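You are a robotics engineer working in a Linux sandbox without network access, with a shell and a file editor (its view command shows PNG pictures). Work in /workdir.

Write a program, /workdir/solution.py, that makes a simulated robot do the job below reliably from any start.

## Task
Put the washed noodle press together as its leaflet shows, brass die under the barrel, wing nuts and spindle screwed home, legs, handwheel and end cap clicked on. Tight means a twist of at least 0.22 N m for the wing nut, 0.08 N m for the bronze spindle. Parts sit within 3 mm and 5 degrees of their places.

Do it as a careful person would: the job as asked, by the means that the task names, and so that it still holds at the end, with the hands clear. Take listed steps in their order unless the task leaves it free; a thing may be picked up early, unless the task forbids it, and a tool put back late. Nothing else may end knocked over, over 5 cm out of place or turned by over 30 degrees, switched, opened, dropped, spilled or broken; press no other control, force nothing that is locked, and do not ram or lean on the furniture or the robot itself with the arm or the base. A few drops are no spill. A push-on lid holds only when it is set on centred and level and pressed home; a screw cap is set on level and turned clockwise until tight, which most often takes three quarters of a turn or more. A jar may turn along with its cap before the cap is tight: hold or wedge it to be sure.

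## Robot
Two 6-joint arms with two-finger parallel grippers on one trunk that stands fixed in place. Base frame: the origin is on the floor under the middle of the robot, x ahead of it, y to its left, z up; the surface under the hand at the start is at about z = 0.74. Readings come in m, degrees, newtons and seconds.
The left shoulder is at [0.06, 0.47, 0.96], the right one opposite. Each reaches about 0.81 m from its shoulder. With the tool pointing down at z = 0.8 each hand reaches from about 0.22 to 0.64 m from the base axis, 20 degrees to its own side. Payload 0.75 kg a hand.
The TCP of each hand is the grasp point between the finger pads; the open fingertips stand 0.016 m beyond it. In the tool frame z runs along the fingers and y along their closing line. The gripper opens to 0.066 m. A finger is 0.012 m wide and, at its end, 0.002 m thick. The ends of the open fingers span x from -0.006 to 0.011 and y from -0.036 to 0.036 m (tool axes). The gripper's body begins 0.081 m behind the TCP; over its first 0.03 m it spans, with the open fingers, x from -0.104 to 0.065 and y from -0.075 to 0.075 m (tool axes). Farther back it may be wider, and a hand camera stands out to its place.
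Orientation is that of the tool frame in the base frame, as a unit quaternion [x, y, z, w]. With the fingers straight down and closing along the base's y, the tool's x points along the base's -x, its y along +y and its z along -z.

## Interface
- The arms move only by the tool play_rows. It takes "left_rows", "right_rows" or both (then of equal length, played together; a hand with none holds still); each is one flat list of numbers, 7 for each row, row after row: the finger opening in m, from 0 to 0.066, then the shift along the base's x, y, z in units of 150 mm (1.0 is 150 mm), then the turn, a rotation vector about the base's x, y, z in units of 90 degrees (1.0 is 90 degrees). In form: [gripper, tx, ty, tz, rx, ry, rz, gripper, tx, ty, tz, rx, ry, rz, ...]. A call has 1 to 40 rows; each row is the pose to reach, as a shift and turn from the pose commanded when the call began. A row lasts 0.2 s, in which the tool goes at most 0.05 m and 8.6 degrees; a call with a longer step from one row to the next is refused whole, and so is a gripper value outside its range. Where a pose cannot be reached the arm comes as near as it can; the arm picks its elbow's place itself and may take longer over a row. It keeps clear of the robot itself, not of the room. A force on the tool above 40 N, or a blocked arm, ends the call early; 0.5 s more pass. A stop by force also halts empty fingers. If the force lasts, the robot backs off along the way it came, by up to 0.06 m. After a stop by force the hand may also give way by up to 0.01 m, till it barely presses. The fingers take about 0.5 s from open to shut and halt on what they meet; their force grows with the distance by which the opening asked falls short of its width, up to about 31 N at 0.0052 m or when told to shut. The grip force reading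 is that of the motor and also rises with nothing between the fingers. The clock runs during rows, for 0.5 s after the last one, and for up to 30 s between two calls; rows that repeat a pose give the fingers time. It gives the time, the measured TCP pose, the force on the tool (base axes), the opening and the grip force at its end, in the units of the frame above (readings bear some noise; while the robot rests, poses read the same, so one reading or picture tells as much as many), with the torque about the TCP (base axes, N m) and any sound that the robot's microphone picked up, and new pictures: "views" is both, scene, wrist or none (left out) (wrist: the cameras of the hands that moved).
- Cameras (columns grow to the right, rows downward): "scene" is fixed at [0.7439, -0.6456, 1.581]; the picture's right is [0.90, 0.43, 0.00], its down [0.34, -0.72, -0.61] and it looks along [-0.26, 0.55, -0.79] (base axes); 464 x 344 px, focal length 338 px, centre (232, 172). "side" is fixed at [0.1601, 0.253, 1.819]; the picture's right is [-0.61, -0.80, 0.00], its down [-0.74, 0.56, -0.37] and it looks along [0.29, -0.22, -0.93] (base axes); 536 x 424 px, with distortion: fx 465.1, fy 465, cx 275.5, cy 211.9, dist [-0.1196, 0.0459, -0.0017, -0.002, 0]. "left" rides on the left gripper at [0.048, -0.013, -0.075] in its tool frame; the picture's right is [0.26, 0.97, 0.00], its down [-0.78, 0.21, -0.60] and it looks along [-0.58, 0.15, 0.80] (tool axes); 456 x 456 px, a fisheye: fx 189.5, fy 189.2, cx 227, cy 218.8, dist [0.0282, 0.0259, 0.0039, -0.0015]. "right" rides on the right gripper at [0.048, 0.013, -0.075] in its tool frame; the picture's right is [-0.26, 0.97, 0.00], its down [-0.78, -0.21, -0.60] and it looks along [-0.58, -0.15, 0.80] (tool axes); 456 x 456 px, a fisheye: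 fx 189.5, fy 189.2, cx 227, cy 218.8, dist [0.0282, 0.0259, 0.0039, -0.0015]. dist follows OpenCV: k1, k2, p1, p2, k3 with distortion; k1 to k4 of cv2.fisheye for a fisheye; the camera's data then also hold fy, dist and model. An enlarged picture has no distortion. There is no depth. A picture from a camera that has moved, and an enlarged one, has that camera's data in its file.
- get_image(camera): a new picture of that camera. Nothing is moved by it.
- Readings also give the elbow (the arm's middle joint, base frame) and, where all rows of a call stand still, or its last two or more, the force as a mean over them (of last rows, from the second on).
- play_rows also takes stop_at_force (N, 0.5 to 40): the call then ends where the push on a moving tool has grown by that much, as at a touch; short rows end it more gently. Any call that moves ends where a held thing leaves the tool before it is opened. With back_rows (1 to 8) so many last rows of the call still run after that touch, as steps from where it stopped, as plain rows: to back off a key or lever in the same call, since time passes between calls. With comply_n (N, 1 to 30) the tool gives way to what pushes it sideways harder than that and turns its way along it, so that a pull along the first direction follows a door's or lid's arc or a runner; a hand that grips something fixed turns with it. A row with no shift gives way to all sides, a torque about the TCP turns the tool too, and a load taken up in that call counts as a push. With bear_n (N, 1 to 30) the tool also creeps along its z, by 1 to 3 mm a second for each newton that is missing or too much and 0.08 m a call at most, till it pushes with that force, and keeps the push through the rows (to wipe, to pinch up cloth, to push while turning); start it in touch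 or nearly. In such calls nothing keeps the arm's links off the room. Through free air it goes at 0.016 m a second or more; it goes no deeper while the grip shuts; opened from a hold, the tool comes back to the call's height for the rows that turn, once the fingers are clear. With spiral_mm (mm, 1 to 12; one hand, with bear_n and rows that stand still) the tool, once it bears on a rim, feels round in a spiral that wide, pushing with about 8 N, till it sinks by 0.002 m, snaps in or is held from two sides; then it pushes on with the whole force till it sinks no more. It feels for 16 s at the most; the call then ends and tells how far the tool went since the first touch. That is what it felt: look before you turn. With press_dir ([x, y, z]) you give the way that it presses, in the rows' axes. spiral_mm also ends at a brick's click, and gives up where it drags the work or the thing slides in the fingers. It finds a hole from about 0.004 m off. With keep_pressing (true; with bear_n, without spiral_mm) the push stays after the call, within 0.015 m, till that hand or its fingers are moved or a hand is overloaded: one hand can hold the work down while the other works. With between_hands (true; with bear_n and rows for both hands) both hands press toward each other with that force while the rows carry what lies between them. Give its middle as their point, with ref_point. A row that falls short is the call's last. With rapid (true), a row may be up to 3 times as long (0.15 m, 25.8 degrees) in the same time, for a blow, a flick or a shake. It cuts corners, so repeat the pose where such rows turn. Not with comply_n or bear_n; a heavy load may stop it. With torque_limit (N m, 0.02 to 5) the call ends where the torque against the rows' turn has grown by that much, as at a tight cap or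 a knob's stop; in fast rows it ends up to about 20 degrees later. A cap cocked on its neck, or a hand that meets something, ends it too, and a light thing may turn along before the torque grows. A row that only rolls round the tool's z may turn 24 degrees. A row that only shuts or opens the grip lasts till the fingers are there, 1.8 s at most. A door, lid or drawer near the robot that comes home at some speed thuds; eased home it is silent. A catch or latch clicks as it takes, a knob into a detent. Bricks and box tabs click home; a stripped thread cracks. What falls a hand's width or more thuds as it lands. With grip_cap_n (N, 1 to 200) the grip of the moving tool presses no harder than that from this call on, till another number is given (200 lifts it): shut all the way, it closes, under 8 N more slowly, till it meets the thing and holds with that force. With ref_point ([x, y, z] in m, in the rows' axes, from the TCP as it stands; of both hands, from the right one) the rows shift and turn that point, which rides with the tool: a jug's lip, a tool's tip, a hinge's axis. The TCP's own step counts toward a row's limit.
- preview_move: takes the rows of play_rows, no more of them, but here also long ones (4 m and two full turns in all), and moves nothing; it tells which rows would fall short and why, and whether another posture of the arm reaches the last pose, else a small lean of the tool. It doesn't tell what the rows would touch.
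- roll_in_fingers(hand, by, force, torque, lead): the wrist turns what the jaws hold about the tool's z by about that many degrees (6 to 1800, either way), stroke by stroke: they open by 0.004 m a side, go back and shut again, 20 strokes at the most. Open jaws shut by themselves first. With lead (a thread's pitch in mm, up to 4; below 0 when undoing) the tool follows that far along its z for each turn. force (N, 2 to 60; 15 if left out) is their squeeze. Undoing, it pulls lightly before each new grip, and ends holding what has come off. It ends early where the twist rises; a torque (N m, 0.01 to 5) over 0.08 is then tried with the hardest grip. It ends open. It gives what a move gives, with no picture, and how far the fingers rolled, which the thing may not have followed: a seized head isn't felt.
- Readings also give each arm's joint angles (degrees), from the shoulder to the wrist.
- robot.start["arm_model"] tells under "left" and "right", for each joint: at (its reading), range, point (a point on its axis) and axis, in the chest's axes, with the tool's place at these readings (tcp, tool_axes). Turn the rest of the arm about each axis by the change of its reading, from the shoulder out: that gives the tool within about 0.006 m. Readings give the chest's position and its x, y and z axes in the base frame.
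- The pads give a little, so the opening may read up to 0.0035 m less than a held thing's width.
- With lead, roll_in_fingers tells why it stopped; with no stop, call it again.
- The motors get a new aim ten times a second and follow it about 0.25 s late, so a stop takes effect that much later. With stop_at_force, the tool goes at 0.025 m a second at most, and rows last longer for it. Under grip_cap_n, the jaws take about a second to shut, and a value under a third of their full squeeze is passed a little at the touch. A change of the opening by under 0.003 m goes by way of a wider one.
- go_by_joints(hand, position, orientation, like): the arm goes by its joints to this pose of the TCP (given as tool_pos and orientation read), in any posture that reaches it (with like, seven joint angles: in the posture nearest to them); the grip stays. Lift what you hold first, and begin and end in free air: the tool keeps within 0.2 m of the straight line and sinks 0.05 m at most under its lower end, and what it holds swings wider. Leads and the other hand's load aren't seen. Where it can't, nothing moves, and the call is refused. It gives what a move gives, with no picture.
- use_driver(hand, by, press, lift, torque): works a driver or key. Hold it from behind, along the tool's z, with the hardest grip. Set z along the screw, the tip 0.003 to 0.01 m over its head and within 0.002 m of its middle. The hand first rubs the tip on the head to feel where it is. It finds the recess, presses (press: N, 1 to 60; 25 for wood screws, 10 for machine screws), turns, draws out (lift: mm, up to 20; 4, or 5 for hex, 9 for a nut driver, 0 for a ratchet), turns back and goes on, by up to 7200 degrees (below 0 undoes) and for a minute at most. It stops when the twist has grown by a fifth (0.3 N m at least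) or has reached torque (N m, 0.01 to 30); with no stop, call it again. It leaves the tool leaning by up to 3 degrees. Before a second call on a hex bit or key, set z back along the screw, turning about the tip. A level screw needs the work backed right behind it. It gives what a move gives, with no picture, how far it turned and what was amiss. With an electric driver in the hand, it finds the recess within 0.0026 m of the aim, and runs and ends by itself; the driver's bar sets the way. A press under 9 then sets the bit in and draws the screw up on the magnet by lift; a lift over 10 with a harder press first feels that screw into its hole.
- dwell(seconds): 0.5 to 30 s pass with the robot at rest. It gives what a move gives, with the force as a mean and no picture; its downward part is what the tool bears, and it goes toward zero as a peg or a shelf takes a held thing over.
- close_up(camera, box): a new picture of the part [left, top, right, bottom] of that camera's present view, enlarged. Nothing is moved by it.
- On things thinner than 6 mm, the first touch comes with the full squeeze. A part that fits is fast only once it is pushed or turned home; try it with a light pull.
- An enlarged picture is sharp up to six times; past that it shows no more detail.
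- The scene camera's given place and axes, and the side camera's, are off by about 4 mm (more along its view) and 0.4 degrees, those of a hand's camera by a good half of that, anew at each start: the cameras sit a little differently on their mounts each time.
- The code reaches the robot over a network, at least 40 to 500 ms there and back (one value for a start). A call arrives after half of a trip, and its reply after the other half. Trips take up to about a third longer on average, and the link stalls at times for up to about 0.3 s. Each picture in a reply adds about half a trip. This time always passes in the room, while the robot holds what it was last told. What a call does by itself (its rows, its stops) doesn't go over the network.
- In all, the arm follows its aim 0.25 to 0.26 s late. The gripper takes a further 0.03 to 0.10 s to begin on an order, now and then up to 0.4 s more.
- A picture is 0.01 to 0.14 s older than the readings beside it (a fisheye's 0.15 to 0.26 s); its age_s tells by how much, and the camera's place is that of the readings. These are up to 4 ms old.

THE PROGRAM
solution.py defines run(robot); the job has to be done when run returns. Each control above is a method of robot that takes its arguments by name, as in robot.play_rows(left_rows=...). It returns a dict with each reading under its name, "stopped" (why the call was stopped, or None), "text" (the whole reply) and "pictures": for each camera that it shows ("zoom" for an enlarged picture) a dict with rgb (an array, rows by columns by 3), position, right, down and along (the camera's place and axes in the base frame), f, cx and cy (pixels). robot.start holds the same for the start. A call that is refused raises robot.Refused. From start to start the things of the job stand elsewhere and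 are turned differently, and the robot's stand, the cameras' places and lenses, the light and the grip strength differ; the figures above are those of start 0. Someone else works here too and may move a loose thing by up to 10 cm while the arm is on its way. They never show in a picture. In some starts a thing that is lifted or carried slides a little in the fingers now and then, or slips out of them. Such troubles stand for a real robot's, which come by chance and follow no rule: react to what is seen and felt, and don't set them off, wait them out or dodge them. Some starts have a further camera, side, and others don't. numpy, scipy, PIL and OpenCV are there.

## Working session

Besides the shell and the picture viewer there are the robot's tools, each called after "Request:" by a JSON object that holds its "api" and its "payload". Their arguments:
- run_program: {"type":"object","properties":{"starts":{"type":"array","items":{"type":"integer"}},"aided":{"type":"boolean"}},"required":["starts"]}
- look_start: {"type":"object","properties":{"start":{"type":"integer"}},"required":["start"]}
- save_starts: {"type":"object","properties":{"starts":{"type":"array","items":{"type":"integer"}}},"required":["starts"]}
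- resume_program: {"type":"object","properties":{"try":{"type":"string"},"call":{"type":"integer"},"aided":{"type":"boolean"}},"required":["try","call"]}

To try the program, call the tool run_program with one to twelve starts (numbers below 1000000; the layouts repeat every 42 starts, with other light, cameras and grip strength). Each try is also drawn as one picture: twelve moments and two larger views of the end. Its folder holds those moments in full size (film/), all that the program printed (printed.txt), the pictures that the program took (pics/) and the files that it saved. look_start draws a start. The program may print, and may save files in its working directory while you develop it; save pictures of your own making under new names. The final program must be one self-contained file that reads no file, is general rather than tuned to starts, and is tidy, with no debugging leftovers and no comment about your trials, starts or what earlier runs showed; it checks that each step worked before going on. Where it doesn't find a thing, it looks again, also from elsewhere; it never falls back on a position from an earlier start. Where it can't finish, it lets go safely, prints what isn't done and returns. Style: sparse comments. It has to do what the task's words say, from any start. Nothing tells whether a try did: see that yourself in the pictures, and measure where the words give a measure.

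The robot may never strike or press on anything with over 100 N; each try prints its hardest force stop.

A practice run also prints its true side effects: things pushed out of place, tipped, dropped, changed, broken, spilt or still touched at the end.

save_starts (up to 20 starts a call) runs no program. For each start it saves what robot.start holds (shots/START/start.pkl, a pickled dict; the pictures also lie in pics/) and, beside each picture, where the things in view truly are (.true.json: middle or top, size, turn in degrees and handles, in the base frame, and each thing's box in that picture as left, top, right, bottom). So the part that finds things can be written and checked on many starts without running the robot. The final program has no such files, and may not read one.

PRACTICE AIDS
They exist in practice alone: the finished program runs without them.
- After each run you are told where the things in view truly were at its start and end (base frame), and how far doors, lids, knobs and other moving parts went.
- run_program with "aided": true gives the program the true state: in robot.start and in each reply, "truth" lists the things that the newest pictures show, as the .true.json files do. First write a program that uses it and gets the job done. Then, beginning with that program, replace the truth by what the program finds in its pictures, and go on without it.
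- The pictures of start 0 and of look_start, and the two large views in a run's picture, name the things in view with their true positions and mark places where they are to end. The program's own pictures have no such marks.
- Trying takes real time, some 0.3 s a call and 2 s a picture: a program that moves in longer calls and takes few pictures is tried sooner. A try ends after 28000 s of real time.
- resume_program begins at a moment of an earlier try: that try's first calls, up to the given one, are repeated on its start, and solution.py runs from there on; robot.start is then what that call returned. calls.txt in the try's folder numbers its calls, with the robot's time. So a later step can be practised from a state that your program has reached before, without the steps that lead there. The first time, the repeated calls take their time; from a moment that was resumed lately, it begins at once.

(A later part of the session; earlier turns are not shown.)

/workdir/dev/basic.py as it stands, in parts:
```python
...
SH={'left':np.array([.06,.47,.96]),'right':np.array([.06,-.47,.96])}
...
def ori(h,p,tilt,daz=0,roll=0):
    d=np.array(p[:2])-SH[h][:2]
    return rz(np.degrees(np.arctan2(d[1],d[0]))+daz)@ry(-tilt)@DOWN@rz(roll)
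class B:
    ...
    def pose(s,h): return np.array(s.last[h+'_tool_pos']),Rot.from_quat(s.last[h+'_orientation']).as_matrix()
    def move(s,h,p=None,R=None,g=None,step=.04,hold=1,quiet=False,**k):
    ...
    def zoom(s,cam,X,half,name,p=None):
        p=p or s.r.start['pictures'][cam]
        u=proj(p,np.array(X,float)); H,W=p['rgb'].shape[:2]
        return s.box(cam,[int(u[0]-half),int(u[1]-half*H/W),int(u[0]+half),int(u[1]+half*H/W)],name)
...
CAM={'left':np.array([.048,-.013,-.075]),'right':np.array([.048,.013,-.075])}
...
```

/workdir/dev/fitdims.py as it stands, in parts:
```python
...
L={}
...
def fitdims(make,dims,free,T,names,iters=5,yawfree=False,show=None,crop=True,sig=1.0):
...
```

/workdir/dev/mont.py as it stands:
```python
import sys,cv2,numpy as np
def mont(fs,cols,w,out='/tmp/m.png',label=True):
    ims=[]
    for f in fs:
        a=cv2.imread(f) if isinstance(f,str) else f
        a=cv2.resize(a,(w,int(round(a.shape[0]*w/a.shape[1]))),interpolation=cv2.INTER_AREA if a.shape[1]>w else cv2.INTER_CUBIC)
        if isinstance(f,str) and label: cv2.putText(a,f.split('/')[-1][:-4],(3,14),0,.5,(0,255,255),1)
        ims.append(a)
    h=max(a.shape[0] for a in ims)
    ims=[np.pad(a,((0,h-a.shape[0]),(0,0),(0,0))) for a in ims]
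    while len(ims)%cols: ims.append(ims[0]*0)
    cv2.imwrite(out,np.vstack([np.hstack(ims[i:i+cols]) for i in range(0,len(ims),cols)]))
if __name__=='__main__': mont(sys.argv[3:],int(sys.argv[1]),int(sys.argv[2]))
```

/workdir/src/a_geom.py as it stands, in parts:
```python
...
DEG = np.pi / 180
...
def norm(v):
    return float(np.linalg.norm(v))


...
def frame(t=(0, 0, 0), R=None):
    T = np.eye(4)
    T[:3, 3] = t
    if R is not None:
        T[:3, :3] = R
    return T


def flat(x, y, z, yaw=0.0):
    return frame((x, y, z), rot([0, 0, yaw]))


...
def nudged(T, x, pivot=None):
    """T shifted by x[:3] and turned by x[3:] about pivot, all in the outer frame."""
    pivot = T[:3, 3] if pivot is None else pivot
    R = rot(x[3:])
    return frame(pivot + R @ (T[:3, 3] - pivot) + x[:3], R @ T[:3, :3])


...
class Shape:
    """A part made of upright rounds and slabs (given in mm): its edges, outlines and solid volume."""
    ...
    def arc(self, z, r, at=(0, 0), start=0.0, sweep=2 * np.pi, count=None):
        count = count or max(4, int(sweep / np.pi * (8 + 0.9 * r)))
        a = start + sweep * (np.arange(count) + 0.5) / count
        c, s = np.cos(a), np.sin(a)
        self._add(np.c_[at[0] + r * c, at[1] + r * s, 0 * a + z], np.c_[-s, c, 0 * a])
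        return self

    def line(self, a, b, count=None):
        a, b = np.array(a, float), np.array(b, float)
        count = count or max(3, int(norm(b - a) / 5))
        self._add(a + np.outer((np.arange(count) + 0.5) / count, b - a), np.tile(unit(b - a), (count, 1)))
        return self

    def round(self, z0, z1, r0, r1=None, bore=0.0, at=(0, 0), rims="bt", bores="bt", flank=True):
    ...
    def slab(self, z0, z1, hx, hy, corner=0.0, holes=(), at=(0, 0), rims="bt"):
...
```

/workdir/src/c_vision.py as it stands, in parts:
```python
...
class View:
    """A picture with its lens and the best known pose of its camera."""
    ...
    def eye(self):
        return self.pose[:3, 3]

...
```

View /tmp/m.png

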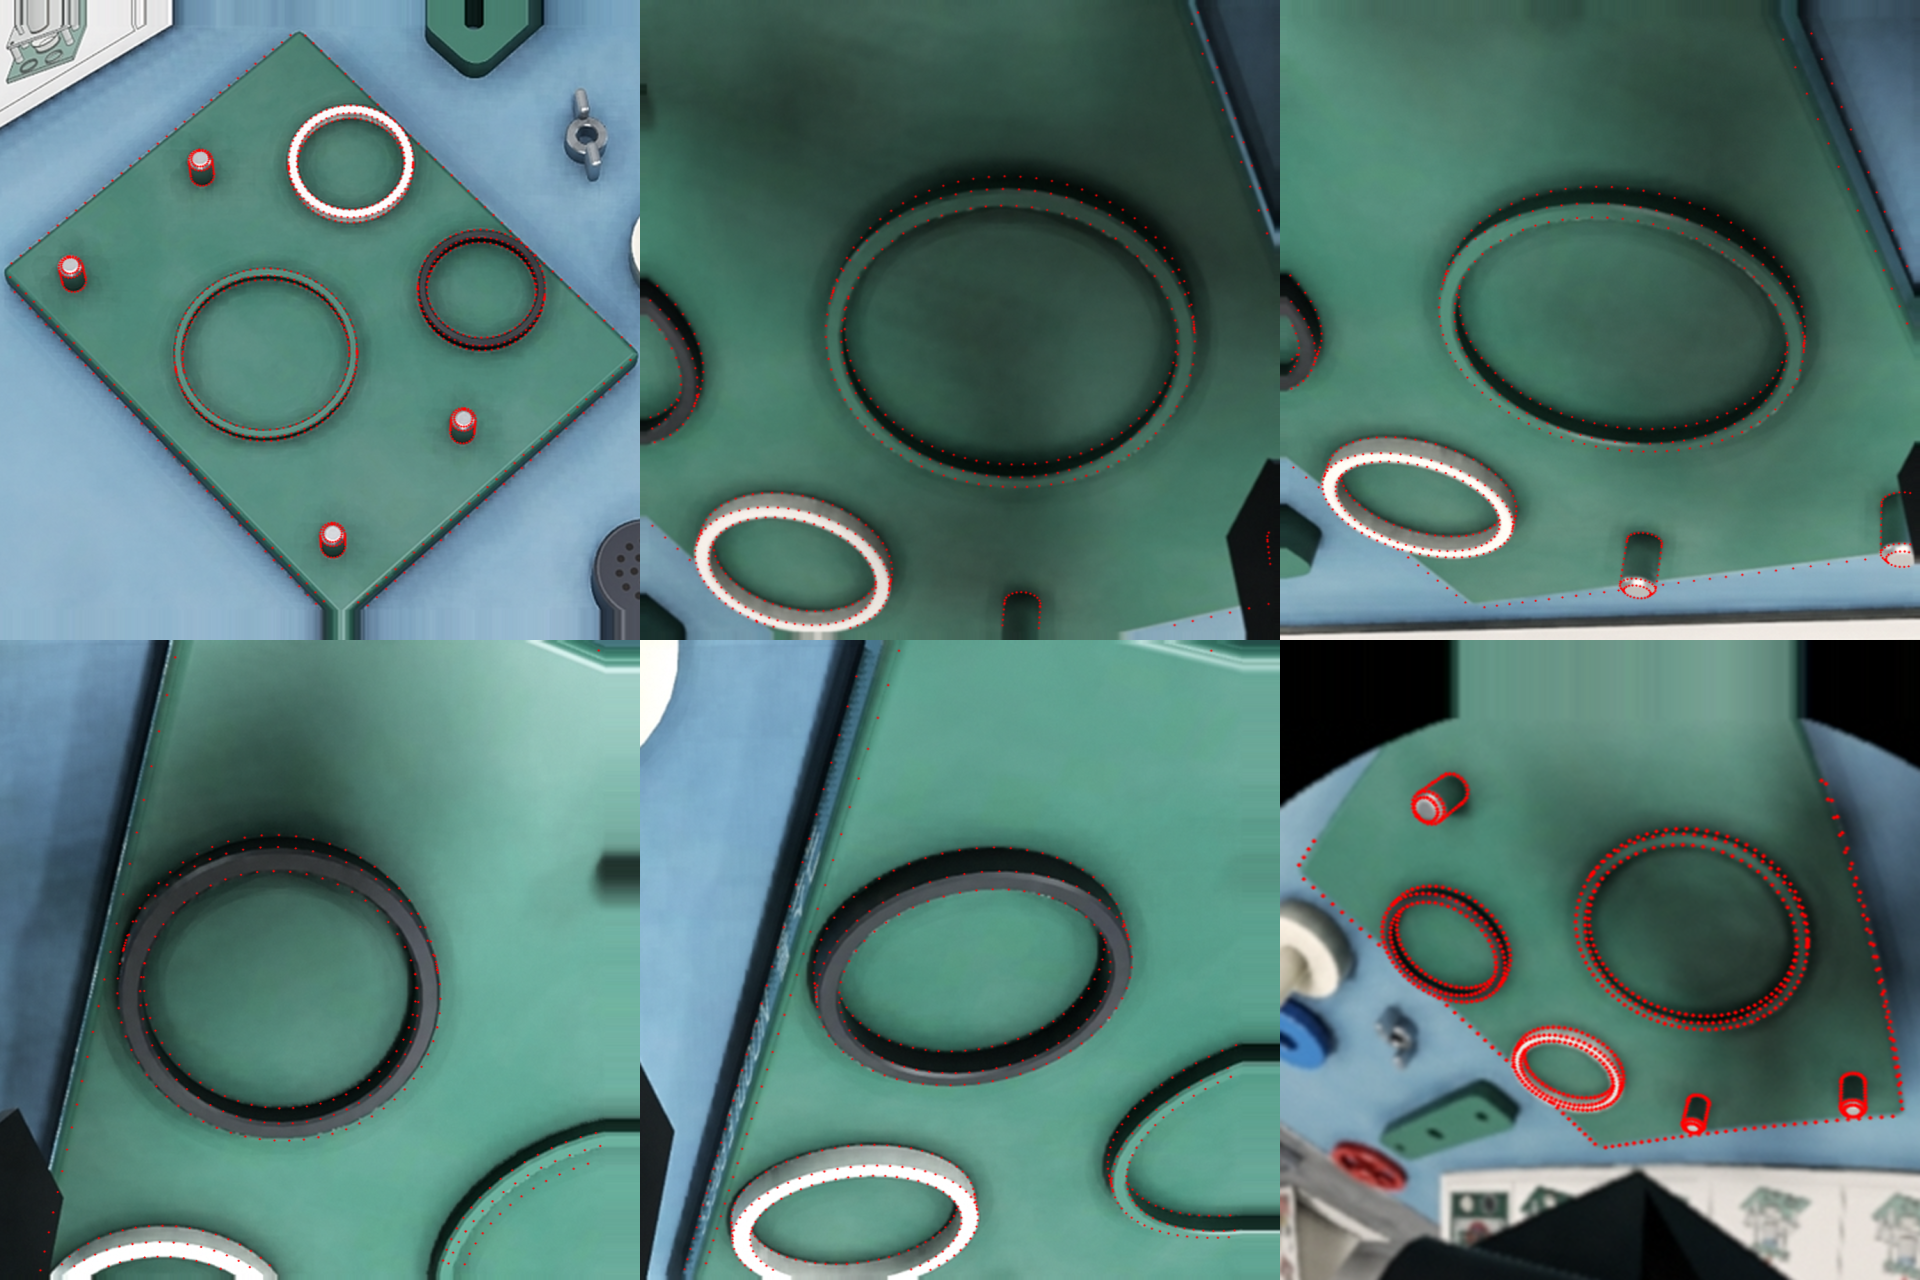

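```bash
cd /workdir/dev; export OMP_NUM_THREADS=1; cat > t4.py <<'EOF'
exec(open('fitdims.py').read())
out=[]
def go(make,d,fixed,T,names,**k):
    d,ims=fitdims(make,d,[a for a in d if a not in fixed],T,names,iters=7,**k); out.extend(ims[:2]); return d
def leg(r,h,H,pr,pc,ptr,g): return Shape().round(0,h,r).round(h,H-pc,pr).round(H-pc,H,pr,ptr,rims='t').arc(g,r)
go(leg,dict(r=11,h=60,H=71,pr=5,pc=1.5,ptr=3.5,g=17),['H'],flat(.389,.05,.74),['leg0','leg1','dies_scene','dies_side'])
def seal(r,ri,h,sr,sh,br): return Shape().round(10,10+h,r,bore=ri).round(0,10,br,rims='b').round(10,sh,sr,rims='t',flank=False)
go(seal,dict(r=29.5,ri=26,h=5,sr=24,sh=13,br=29),[],flat(.306,.111,.74),['seal0','seal1','barrel_scene','barrel_side'])
def barrel(r,ri,h): return Shape().round(0,h,r,bore=ri)
go(barrel,dict(r=29.5,ri=26.3,h=70),['h'],flat(.352,.195,.74),['barrel0','barrel1','barrel_scene','barrel_side'])
def dish(r0,r1,h,ri,rf,zf): return Shape().round(0,h,r0,r1,bore=r0-2,bores='').arc(h,ri).arc(zf,rf)
go(dish,dict(r0=33,r1=42,h=28.5,ri=40,rf=30,zf=3),[],flat(.345,.292,.74),['dish0','dish1','dish_scene','dish_side'])
def table(h,hx,hy,cr,hr,px,pr,ph,sr,H,r0,r1,ch,rh):
    s=Shape().slab(0,h,hx,hy,cr,[(a*80,b*36,hr) for a in(-1,1) for b in(-1,1)]+[(0,0,rh)]).round(h,ch,r1,bore=r0)
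    for a in(-1,1): s.round(h,ph,pr,at=(a*px,0)).round(ph,H-1.2,sr,at=(a*px,0)).round(H-1.2,H,sr,sr-1,at=(a*px,0),rims='t')
    return s
go(table,dict(h=8,hx=95,hy=50,cr=8,hr=5.6,px=58,pr=6.5,ph=108,sr=4,H=134,r0=22.6,r1=25.5,ch=20,rh=18),['H'],flat(.584,.266,.74,-90*DEG),['collar1','post1','collar0','post0','table_scene','table_side'],yawfree=True)
def die(r,h,c): return Shape().round(0,h-c,r).round(h-c,h,r,r-c,rims='',flank=False)
go(die,dict(r=22,h=18,c=.6),['h'],flat(.319,-.162,.74),['die0','die1'])
def piston(r,h,sr,H): return Shape().round(0,h,r).round(h,H,sr)
go(piston,dict(r=25.4,h=14,sr=8.5,H=75.5),[],flat(.468,-.157,.74),['piston0','piston1','piston_scene','piston_side'])
def lid(r,ri,h0,H,r2): return Shape().round(h0,H,r,bore=ri).round(0,h0,r2,bore=ri,rims='b',bores='b')
go(lid,dict(r=29.2,ri=9.5,h0=6,H=16,r2=25),['H'],flat(.498,-.235,.74),['lid0','lid1','piston_scene','piston_side'])
def yoke(h,hx,hy,cr,px,hr,cr2): return Shape().slab(0,h,hx,hy,cr,[(-px,0,hr),(px,0,hr),(0,0,cr2)])
go(yoke,dict(h=14,hx=75,hy=18,cr=10,px=58,hr=4.6,cr2=6.3),['hx'],flat(.617,-.209,.74,-82*DEG),['yoke0','yoke1','yoke_scene','yoke_side'],yawfree=True)
mont(out,6,320)
def locate(n,uv,z):
    v=View(L[n]); d=v.pose[:3,:3]@np.r_[(np.array(uv)-v.centre)/v.focal,1]; return v.eye+d*(z-v.eye[2])/d[2]
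print(locate('spindle_side',(270*536/480,255*536/480),.74),locate('spindle_side',(168*536/480,138*536/480),.76),locate('wheel_side',(216*536/480,85*536/480),.76))
EOF
time python3 t4.py
```

```text
leg {'r': (10.79, 0.05), 'h': (60.03, 0.1), 'pr': (4.92, 0.03), 'pc': (1.62, 0.11), 'ptr': (2.91, 0.05), 'g': (17.0, 0.16)} [0.58, 0.63, 0.73, 0.67]
seal {'r': (29.34, 0.08), 'ri': (25.88, 0.07), 'h': (3.69, 0.08), 'sr': (24.23, 0.07), 'sh': (12.51, 0.08), 'br': (28.56, 0.09)} [0.45, 0.76, 0.77, 0.77]
barrel {'r': (29.01, 0.07), 'ri': (26.61, 0.06)} [0.58, 0.63, 0.76, 0.82]
dish {'r0': (32.53, 0.14), 'r1': (41.95, 0.11), 'h': (27.21, 0.22), 'ri': (39.82, 0.11), 'rf': (30.3, 0.1), 'zf': (3.23, 0.25)} [0.45, 0.56, 0.47, 0.45]
table {'h': (7.8, 0.07), 'hx': (95.02, 0.07), 'hy': (50.05, 0.04), 'cr': (8.31, 0.26), 'hr': (5.56, 0.03), 'px': (58.04, 0.03), 'pr': (6.4, 0.02), 'ph': (108.28, 0.08), 'sr': (3.92, 0.02), 'r0': (22.91, 0.03), 'r1': (25.1, 0.03), 'ch': (18.15, 0.08), 'rh': (17.81, 0.03)} [0.72, 0.41, 0.78, 0.69, 0.72, 0.83]
die {'r': (22.22, 0.52), 'c': (2.3, 0.38)} [0.84, 0.87]
piston {'r': (25.3, 0.07), 'h': (13.91, 0.15), 'sr': (8.9, 0.04), 'H': (73.03, 0.32)} [0.71, 0.78, 0.78, 0.75]
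lid {'r': (29.04, 0.08), 'ri': (9.77, 0.04), 'h0': (7.12, 0.08), 'r2': (23.11, 0.16)} [0.62, 0.73, 0.72, 0.71]
yoke {'h': (13.79, 0.13), 'hy': (17.98, 0.05), 'cr': (11.46, 0.25), 'px': (57.99, 0.08), 'hr': (4.39, 0.04), 'cr2': (6.46, 0.05)} [0.79, 0.82, 0.73, 0.81]
[ 0.3218769  -0.29037782  0.74      ] [ 0.38942033 -0.28315743  0.76      ] [ 0.65128014 -0.3753014   0.76      ]
real	0m9.593s
user	0m9.351s
sys	0m0.228s
```

View /tmp/m.png

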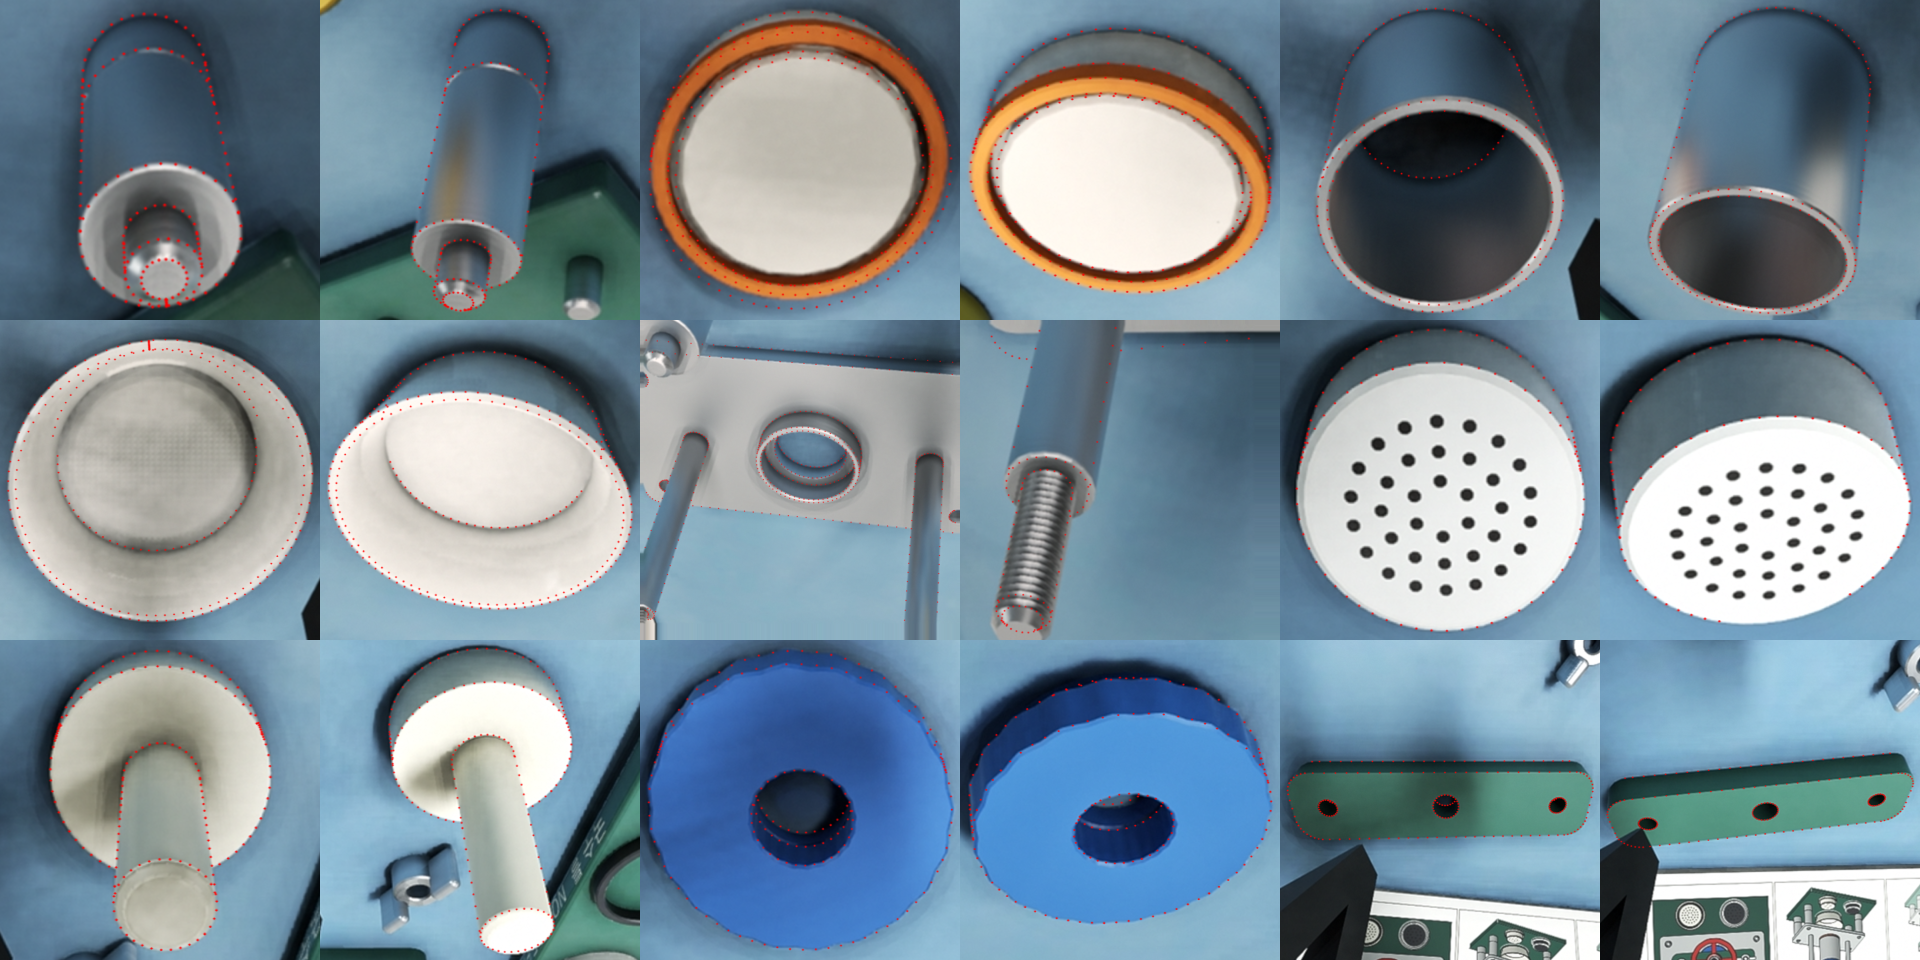

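```bash
cd /workdir/dev; export OMP_NUM_THREADS=1; cat > t5.py <<'EOF'
exec(open('fitdims.py').read())
out=[]
def go(make,d,fixed,T,names,**k):
    d,ims=fitdims(make,d,[a for a in d if a not in fixed],T,names,iters=8,**k); out.extend(ims[:4]); return d
def spindle(tr,k0,k1,kr,sr,H): return Shape().round(0,k0,tr).round(k0,k1,kr).round(k1,H,sr)
go(spindle,dict(tr=6,k0=40,k1=54,kr=16,sr=5,H=80),[],flat(.322,-.290,.74),['spindle0','spindle1','spindle_scene','spindle_side'],sig=5)
def cap(r,h,H,tr,g): return Shape().round(0,h,r).round(h,H,r,tr,rims='t').arc(g,r)
go(cap,dict(r=11,h=17,H=21,tr=7,g=10),[],flat(.392,-.283,.74),['cap0','cap1','spindle_scene','spindle_side'],sig=3)
def wheel(R,Ri,h,hr,hh,br): return Shape().round(0,h,R,bore=Ri).round(0,hh,hr,bore=br)
go(wheel,dict(R=39,Ri=31,h=10,hr=12.5,hh=16,br=5.5),[],flat(.652,-.375,.74),['wheel0','wheel1','wheel_scene','wheel_side'],sig=3)
def nut(r,h,br,x0,x1,t,z0,z1):
    s=Shape().round(0,h,r,bore=br)
    for a in(-1,1): s.slab(z0,z1,(x1-x0)/2,t,at=(a*(x0+x1)/2,0))
    return s
go(nut,dict(r=9,h=10,br=4.5,x0=7,x1=19,t=2,z0=5,z1=19),['x1'],flat(.332,-.231,.74,-157*DEG),['nut0','nut1','spindle_scene','spindle_side'],sig=2,yawfree=True)
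mont(out,6,320)
EOF
time python3 t5.py
```

```text
spindle {'tr': (5.79, 0.06), 'k0': (34.17, 0.3), 'k1': (47.82, 0.34), 'kr': (14.72, 0.05), 'sr': (4.87, 0.03), 'H': (75.31, 0.44)} [0.81, 0.81, 0.83, 0.78]
cap {'r': (10.94, 0.05), 'h': (13.95, 0.17), 'H': (19.34, 0.2), 'tr': (6.58, 0.04), 'g': (10.93, 0.22)} [0.61, 0.65, 0.79, 0.68]
wheel {'R': (41.39, 0.11), 'Ri': (32.65, 0.09), 'h': (9.81, 0.08), 'hr': (13.86, 0.05), 'hh': (16.85, 0.1), 'br': (5.38, 0.05)} [0.75, 0.77, 0.65, 0.8]
nut {'r': (8.97, 0.04), 'h': (9.84, 0.14), 'br': (4.63, 0.04), 'x0': (7.88, 0.07), 't': (1.87, 0.04), 'z0': (2.83, 0.2), 'z1': (17.84, 0.19)} [0.67, 0.57, 0.72, 0.71]
real	0m4.216s
user	0m4.028s
sys	0m0.160s
```

View /tmp/m.png

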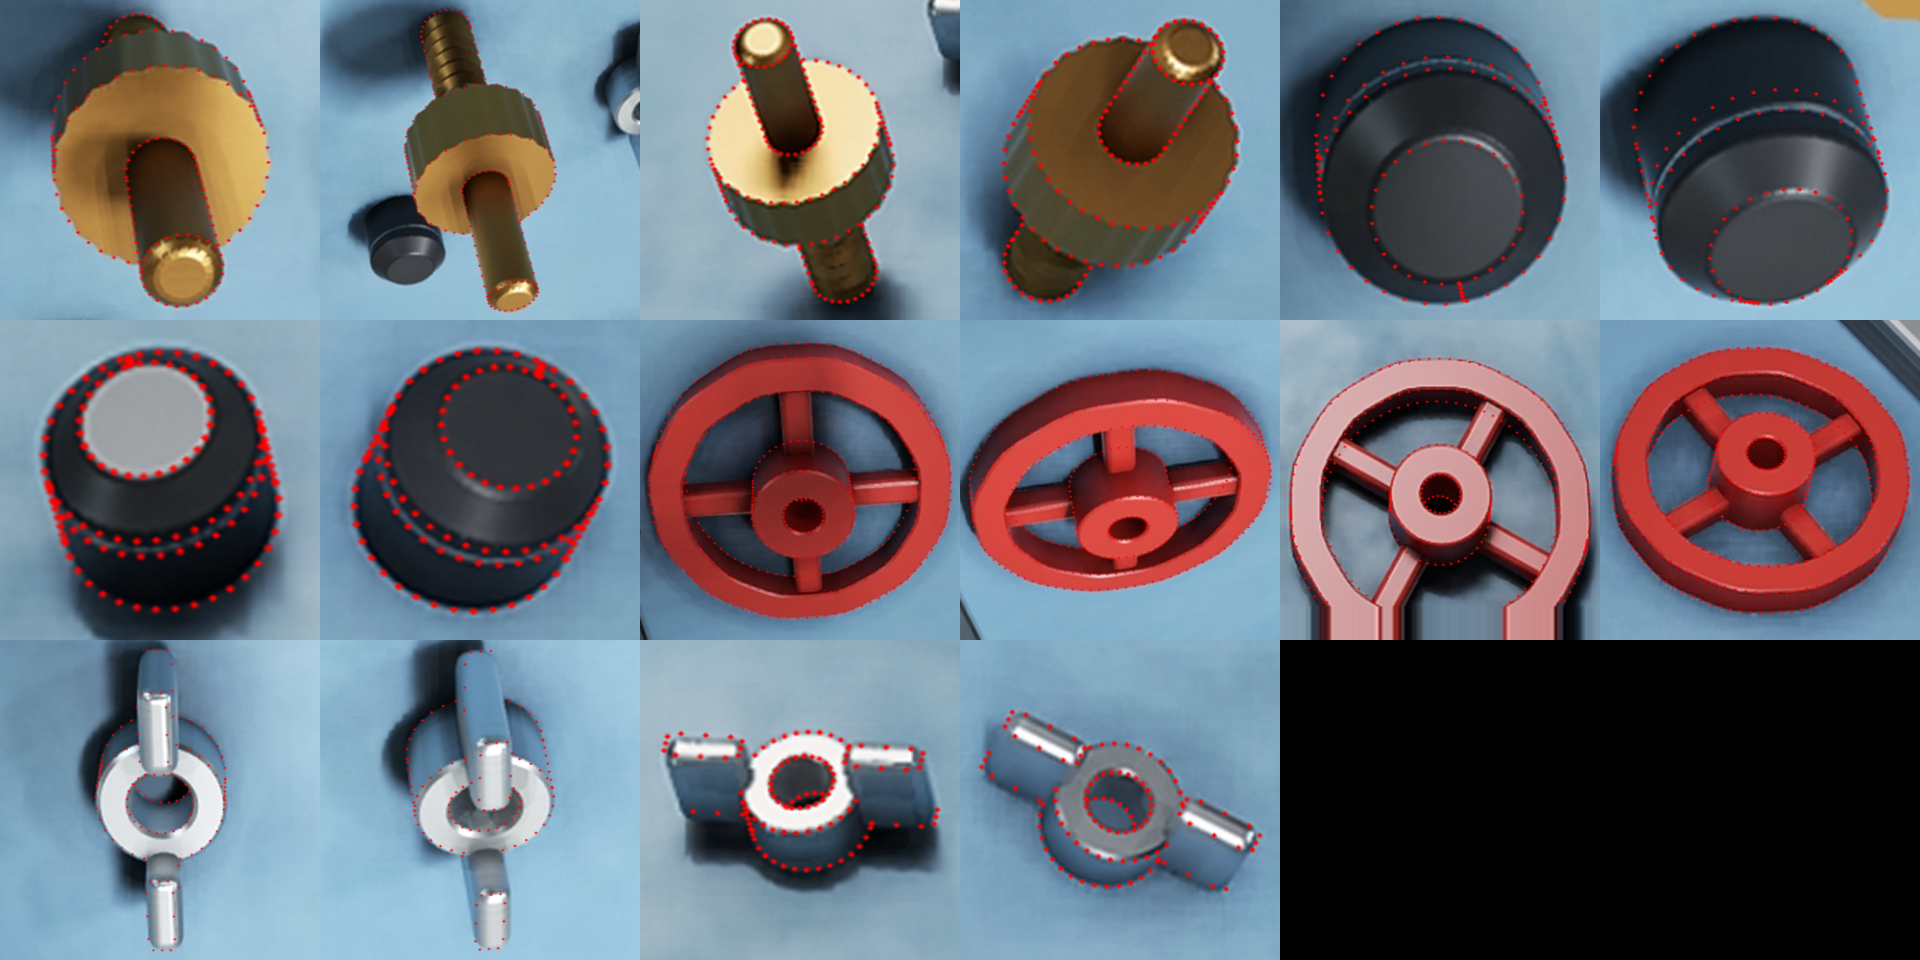

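```bash
cd /workdir/src; cat > b_parts.py <<'EOF'
PEGS = [(80 * a, 36 * b) for a in (-1, 1) for b in (-1, 1)]
AXIS_Y, POST_X, RING_X, RING_Y = 30, 58, 40, -55


def make_shapes():
    base = Shape().slab(0, 16, 105, 85, rims="").slab(0.6, 15.9, 104.4, 84.4, 2, rims="b")
    for s in (-1, 1):
        base.line((-102, s * 84.4, 15.7), (102, s * 84.4, 15.7)).line((s * 104.4, -82, 15.7), (s * 104.4, 82, 15.7))
        base.round(16, 21, 26.45, bore=22.8, at=(s * RING_X, RING_Y))
    base.solids = base.solids[2:] + [(np.zeros(2), 0.001, 0.0156, np.array([0.1043, 0.0843]), True, np.zeros((0, 3)))]
    base.round(16, 20.1, 37.75, bore=34.5, at=(0, AXIS_Y))
    for x, y in PEGS:
        base.round(16, 30.4, 4.95, at=(x, y + AXIS_Y)).round(30.4, 32, 4.95, 3.6, at=(x, y + AXIS_Y), rims="t")

    table = Shape().slab(0, 8, 95, 50, 8, [(x, y, 5.55) for x, y in PEGS] + [(0, 0, 17.9)]).round(8, 18, 25.15, bore=22.85)
    nut = Shape().round(0, 10, 9, bore=4.55)
    for s in (-1, 1):
        at = (s * POST_X, 0)
        table.round(8, 108, 6.45, at=at).round(108, 132.8, 3.95, at=at).round(132.8, 134, 3.95, 2.8, at=at, rims="t")
        nut.slab(3, 18.3, 5.5, 1.9, at=(s * 13.3, 0))
        for a in (-1, 1):
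            nut.line((s * 18.7, a * 1.7, 4), (s * 18.7, a * 1.7, 17))

    return {
        "base": base,
        "leg": Shape().round(0, 60, 10.9).round(60, 69.3, 4.95).round(69.3, 71, 4.95, 3.2, rims="t").arc(17, 10.9),
        "dish": Shape().round(0, 9, 32.5, 35.6, 30.5, rims="b", bores="").round(9, 18, 35.6, 38.8, 33.5, rims="", bores="")
        .round(18, 27.6, 38.8, 42, 36.6, rims="t", bores="").round(0, 3, 31, rims="", flank=False).arc(3.2, 30.3),
        "table": table,
        "seal": Shape().round(0.4, 4.7, 29.35, bore=25.9),
        "stand": Shape().round(0, 10, 28.7, rims="b").round(10, 12.8, 24.3, rims="t", flank=False),
        "die": Shape().round(0, 16.8, 22).round(16.8, 18, 22, 20.8, rims="", flank=False),
        "barrel": Shape().round(0, 70, 29.15, bore=26.5),
        "piston": Shape().round(0, 14, 25.35).round(14, 74.2, 8.95).round(74.2, 76, 7.5, rims="", flank=False),
        "lid": Shape().round(7, 16, 29.1, bore=9.8).round(0, 7, 25.3, bore=9.8, rims="b", bores="b"),
        "yoke": Shape().slab(0, 14, 75, 18, 11, [(-POST_X, 0, 4.4), (POST_X, 0, 4.4), (0, 0, 6.45)]),
        "nut": nut,
        "spindle": Shape().round(0, 34, 5.85).round(34, 48, 14.8).round(48, 75.5, 4.95).round(75.5, 77, 3.8, rims="", flank=False),
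        "wheel": Shape().round(0, 10, 41.5, bore=32.7).round(0, 17, 13.9, bore=5.4),
        "cap": Shape().round(0, 14.3, 10.95).round(14.3, 19.6, 10.95, 6.6, rims="t"),
        "holder": Shape().slab(0, 5, 25, 25).round(5, 25, 12, bore=7),
    }


SHAPES = make_shapes()


# ---------------------------------------------------------------- arm kinematics

UPPER_ARM, FOREARM, WRIST = 0.3059, 0.3, 0.1998
TOOL_AXES = np.array([[0, 0, 1.0], [0, 1, 0], [-1, 0, 0]])
DOWN = np.diag([-1.0, 1, -1])


def about(axis, angle):
    """Turns about one axis, for any array of angles."""
    angle = np.asarray(angle, float)
    R = np.zeros(angle.shape + (3, 3))
    i, j = (axis + 1) % 3, (axis + 2) % 3
    R[..., axis, axis] = 1
    R[..., i, i] = R[..., j, j] = np.cos(angle)
    R[..., j, i] = np.sin(angle)
    R[..., i, j] = -np.sin(angle)
    return R


def tool_turn(azimuth, tilt, roll=0.0):
    """The tool pointing down, then leaning so that the fingers point out along azimuth."""
    return about(2, azimuth) @ about(1, -np.asarray(tilt)) @ DOWN @ about(2, roll)


def joints_for(shoulder, T):
    """Waist, shoulder, elbow, forearm roll, wrist bend and wrist roll, and the wrist's distance, for tool poses."""
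    w = T[..., :3, 3] - WRIST * T[..., :3, 2] - shoulder
    d = np.linalg.norm(w, axis=-1)
    waist = np.arctan2(w[..., 1], w[..., 0])
    lift = np.arccos(np.clip((UPPER_ARM ** 2 + d * d - FOREARM ** 2) / (2 * UPPER_ARM * d), -1, 1))
    elbow = np.arccos(np.clip((d * d - UPPER_ARM ** 2 - FOREARM ** 2) / (2 * UPPER_ARM * FOREARM), -1, 1))
    pitch = -np.arcsin(w[..., 2] / d) - lift
    M = np.swapaxes(about(2, waist) @ about(1, pitch + elbow), -1, -2) @ T[..., :3, :3] @ TOOL_AXES.T
    bend = np.arccos(np.clip(M[..., 0, 0], -1, 1))
    return np.stack([waist, pitch, elbow, np.arctan2(M[..., 1, 0], -M[..., 2, 0]), bend,
                     np.arctan2(M[..., 0, 1], M[..., 0, 2])], -1), d


def forward(shoulder, q):
    """The tool pose, and each joint's point and axis."""
    R, p, points, axes = np.eye(3), np.array(shoulder, float), [], []
    for angle, axis, length in zip(q, (2, 1, 1, 0, 1, 0), (0, UPPER_ARM, FOREARM, 0, 0, WRIST)):
        points.append(p)
        axes.append(R[:, axis])
        R = R @ about(axis, angle)
        p = p + length * R[:, 0]
    return frame(p, R @ TOOL_AXES), np.array(points), np.array(axes)


def reach_margin(shoulder, T):
    """How far tool poses lie inside the arm's limits, in metres at the wrist (a degree counts as 3 mm)."""
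    q, d = joints_for(shoulder, T)
    q = q / DEG
    turns = np.min([-9.3 - q[..., 1], (q[..., 4] - 8) / 2, 124 - q[..., 4], 110 - np.abs(q[..., 3]),
                    172 - np.abs(q[..., 5]), 160 - q[..., 2]], 0)
    return np.minimum(0.603 - d, turns * 3 * MM)


EOF
cd /workdir; cat > dev/lib.py <<'EOF'
import pickle,sys,glob,os,time
PIXEL_MIDDLE=0.5
for _f in sorted(glob.glob('/workdir/src/[a-c]_*.py')): exec(compile(open(_f).read(),_f,'exec'))
np.set_printoptions(suppress=True,linewidth=200,precision=2)
EOF
cat > solution.py <<'EOF'
import sys; sys.path.insert(0,'/workdir/dev')
from basic import *
import lib
def run(robot):
    b=B(robot); rng=np.random.default_rng(0); D=[]
    c=np.array(robot.start['truth'][0]['centre'])
    b.move('right',[.2,-.6,1.05],DOWN,quiet=True); b.move('left',[.2,.6,1.05],DOWN,quiet=True)
    fixed=[b.zoom(k,c,.15*robot.start['pictures'][k]['f']/np.linalg.norm(c-robot.start['pictures'][k]['position'])*1.2,k) for k in('scene','side')]
    def rec(h,p,R,tag,**k):
        r=b.move(h,p,R,quiet=True,hold=2,views='wrist',**k)
        D.append(dict(h=h,cmd=b.cmd[h],tag=tag,pic=r['pictures'][h],read={k:v for k,v in r.items() if k not in('pictures','truth')}))
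    for h in('left','right'):
        sg=1 if h=='left' else -1
        b.move(h,[.38,sg*.2,1.0],ori(h,[.38,sg*.2],20),quiet=True)
        n=0
        while n<30:
            p=c+[rng.uniform(-.2,.03),sg*rng.uniform(-.05,.2),0]; p[2]=rng.uniform(.85,1.0)
            if np.linalg.norm((p-c)[:2])>.08 or h=='left': p[2]=max(p[2],.9)
            tilt=rng.uniform(0,50); roll=rng.choice([0,0,0,60,-60,120,-120])
            if roll: p[2]=max(p[2],.94)
            R=ori(h,p,tilt,rng.uniform(-40,40),roll); T=lib.frame(p,R)
            T0=lib.frame(*b.cmd[h]); g=lib.gap(T0,T)
            if min(lib.reach_margin(SH[h],lib.nudged(T0,g*u)) for u in np.linspace(.05,1,20))<.012 or np.linalg.norm(g[3:])>2.4: continue
            d=R.T@(c-p)-CAM[h]; d/=np.linalg.norm(d)
            if d@[-.2,0,.98]<.72: continue
            rec(h,p,R,'rand'); n+=1
        p=c+[-.06,sg*.06,0]; p[2]=.96; b.move(h,p,ori(h,p,30),quiet=True); p[2]=.87; R=ori(h,p,30); rec(h,p,R,'home')
        for k in range(6):
            for s in(1,-1):
                x=np.zeros(6); x[k]=s*(.02 if k<3 else .1); x[:3]=ori(h,p,0)@x[:3]; x[3:]=R@x[3:]
                T=lib.nudged(lib.frame(p,R),x); b.move(h,T[:3,3],T[:3,:3],quiet=True); rec(h,p,R,f'back{k}{s}')
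        for k in range(3):
            for i in range(1,7): rec(h,p+ori(h,p,0)[:,k]*.002*i,R,f'step{k}')
            for i in range(5,-1,-1): rec(h,p+ori(h,p,0)[:,k]*.002*i,R,f'step{k}')
        b.move(h,p+[0,0,.1],quiet=True)
        b.move(h,[.2,sg*.6,1.05],DOWN,quiet=True)
    pickle.dump((robot.start['truth'][0],fixed,D),open('cal.pkl','wb'))
EOF
```

```text
(no output)
```

Request:
{"api": "run_program", "payload": {"starts": [10,0,4], "aided": true}}

```text
start 10: the program ran to its end; ended at 353 s after 194 calls; force stops 0; side effects: none; picture: runs/008_start10/film.png
truly, at the start (base frame, m): green press base middle [0.521, -0.001, 0.756], turned -91.0 degrees; white catch dish middle [0.328, 0.307, 0.754], turned -85.0 degrees; press table middle [0.733, 0.289, 0.807], turned -4.0 degrees; brass die middle [0.413, -0.147, 0.749], turned 86.0 degrees; black die middle [0.539, 0.187, 0.749], turned -134.0 degrees; white die middle [0.426, -0.217, 0.749], turned -98.0 degrees; orange seal middle [0.306, -0.007, 0.752], turned -60.0 degrees; steel barrel middle [0.349, 0.194, 0.775], turned -92.0 degrees; cream piston middle [0.317, -0.232, 0.778], turned 117.0 degrees; blue barrel lid middle [0.324, -0.142, 0.748], turned -57.0 degrees; green yoke middle [0.519, -0.201, 0.747], turned -112.0 degrees; steel leg middle [0.541, 0.281, 0.775], turned -85.0 degrees; steel leg middle [0.5, 0.296, 0.775], turned -102.0 degrees; steel leg middle [0.442, 0.247, 0.775], turned 79.0 degrees; steel leg middle [0.384, 0.118, 0.775], turned -111.0 degrees; wing nut middle [0.618, -0.163, 0.749], turned 173.0 degrees
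truly, at the end (base frame, m): green press base middle [0.521, -0.001, 0.756], turned -91.0 degrees; white catch dish middle [0.328, 0.307, 0.754], turned -85.0 degrees; press table middle [0.733, 0.289, 0.807], turned -4.0 degrees; brass die middle [0.413, -0.147, 0.749], turned 86.0 degrees; black die middle [0.539, 0.187, 0.749], turned -134.0 degrees; white die middle [0.426, -0.217, 0.749], turned -98.0 degrees; orange seal middle [0.306, -0.007, 0.752], turned -60.0 degrees; steel barrel middle [0.349, 0.194, 0.775], turned -92.0 degrees; cream piston middle [0.317, -0.232, 0.778], turned 117.0 degrees; blue barrel lid middle [0.324, -0.142, 0.748], turned -57.0 degrees; green yoke middle [0.519, -0.201, 0.747], turned -112.0 degrees; steel leg middle [0.541, 0.281, 0.775], turned -85.0 degrees; steel leg middle [0.5, 0.296, 0.775], turned -102.0 degrees; steel leg middle [0.442, 0.247, 0.775], turned 79.0 degrees; steel leg middle [0.384, 0.118, 0.775], turned -111.0 degrees; wing nut middle [0.618, -0.163, 0.749], turned 173.0 degrees

start 0: the program ran to its end; ended at 418 s after 194 calls; force stops 0; side effects: none; picture: runs/008_start0/film.png
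truly, at the start (base frame, m): green press base middle [0.539, -0.014, 0.756], turned 6.0 degrees; white catch dish middle [0.345, 0.292, 0.754], turned -90.0 degrees; press table middle [0.584, 0.266, 0.807], turned -90.0 degrees; brass die middle [0.332, 0.028, 0.749], turned -100.0 degrees; black die middle [0.368, -0.051, 0.749], turned -59.0 degrees; white die middle [0.319, -0.162, 0.749], turned 93.0 degrees; orange seal middle [0.306, 0.111, 0.752], turned -83.0 degrees; steel barrel middle [0.352, 0.195, 0.775], turned -85.0 degrees; cream piston middle [0.468, -0.157, 0.778], turned -93.0 degrees; blue barrel lid middle [0.498, -0.235, 0.748], turned -84.0 degrees; green yoke middle [0.617, -0.209, 0.747], turned -82.0 degrees; steel leg middle [0.385, 0.364, 0.775], turned 67.0 degrees; steel leg middle [0.492, 0.226, 0.775], turned -46.0 degrees; steel leg middle [0.466, 0.164, 0.775], turned -92.0 degrees; steel leg middle [0.389, 0.05, 0.775], turned 47.0 degrees; wing nut middle [0.332, -0.231, 0.749], turned -157.0 degrees
truly, at the end (base frame, m): green press base middle [0.539, -0.014, 0.756], turned 6.0 degrees; white catch dish middle [0.345, 0.292, 0.754], turned -90.0 degrees; press table middle [0.584, 0.266, 0.807], turned -90.0 degrees; brass die middle [0.332, 0.028, 0.749], turned -100.0 degrees; black die middle [0.368, -0.051, 0.749], turned -59.0 degrees; white die middle [0.319, -0.162, 0.749], turned 93.0 degrees; orange seal middle [0.306, 0.111, 0.752], turned -83.0 degrees; steel barrel middle [0.352, 0.195, 0.775], turned -85.0 degrees; cream piston middle [0.468, -0.157, 0.778], turned -93.0 degrees; blue barrel lid middle [0.498, -0.235, 0.748], turned -84.0 degrees; green yoke middle [0.617, -0.209, 0.747], turned -82.0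 degrees; steel leg middle [0.385, 0.364, 0.775], turned 67.0 degrees; steel leg middle [0.492, 0.226, 0.775], turned -46.0 degrees; steel leg middle [0.466, 0.164, 0.775], turned -92.0 degrees; steel leg middle [0.389, 0.05, 0.775], turned 47.0 degrees; wing nut middle [0.332, -0.231, 0.749], turned -157.0 degrees

start 4: the program ran to its end; ended at 337 s after 194 calls; force stops 0; side effects: none; picture: runs/008_start4/film.png
truly, at the start (base frame, m): green press base middle [0.459, -0.004, 0.756], turned -92.0 degrees; white catch dish middle [0.345, 0.292, 0.754], turned -90.0 degrees; press table middle [0.571, 0.266, 0.807], turned -111.0 degrees; brass die middle [0.325, 0.04, 0.749], turned -98.0 degrees; black die middle [0.362, -0.26, 0.749], turned -111.0 degrees; white die middle [0.328, -0.159, 0.749], turned 160.0 degrees; orange seal middle [0.325, 0.112, 0.752], turned -90.0 degrees; steel barrel middle [0.332, 0.194, 0.775], turned -86.0 degrees; cream piston middle [0.449, -0.162, 0.778], turned -107.0 degrees; blue barrel lid middle [0.467, -0.242, 0.748], turned -88.0 degrees; green yoke middle [0.619, -0.292, 0.747], turned 89.0 degrees; steel leg middle [0.373, 0.363, 0.775], turned 179.0 degrees; steel leg middle [0.451, 0.325, 0.775], turned 37.0 degrees; steel leg middle [0.432, 0.232, 0.775], turned 47.0 degrees; steel leg middle [0.4, 0.184, 0.775], turned -105.0 degrees; wing nut middle [0.512, -0.426, 0.749], turned -70.0 degrees
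truly, at the end (base frame, m): green press base middle [0.459, -0.004, 0.756], turned -92.0 degrees; white catch dish middle [0.345, 0.292, 0.754], turned -90.0 degrees; press table middle [0.571, 0.266, 0.807], turned -111.0 degrees; brass die middle [0.325, 0.04, 0.749], turned -98.0 degrees; black die middle [0.362, -0.26, 0.749], turned -111.0 degrees; white die middle [0.328, -0.159, 0.749], turned 160.0 degrees; orange seal middle [0.325, 0.112, 0.752], turned -90.0 degrees; steel barrel middle [0.332, 0.194, 0.775], turned -86.0 degrees; cream piston middle [0.449, -0.162, 0.778], turned -107.0 degrees; blue barrel lid middle [0.467, -0.242, 0.748], turned -88.0 degrees; green yoke middle [0.619, -0.292, 0.747], turned 89.0 degrees; steel leg middle [0.373, 0.363, 0.775], turned 179.0 degrees; steel leg middle [0.451, 0.325, 0.775], turned 37.0 degrees; steel leg middle [0.432, 0.232, 0.775], turned 47.0 degrees; steel leg middle [0.4, 0.184, 0.775], turned -105.0 degrees; wing nut middle [0.512, -0.426, 0.749], turned -70.0 degrees
```

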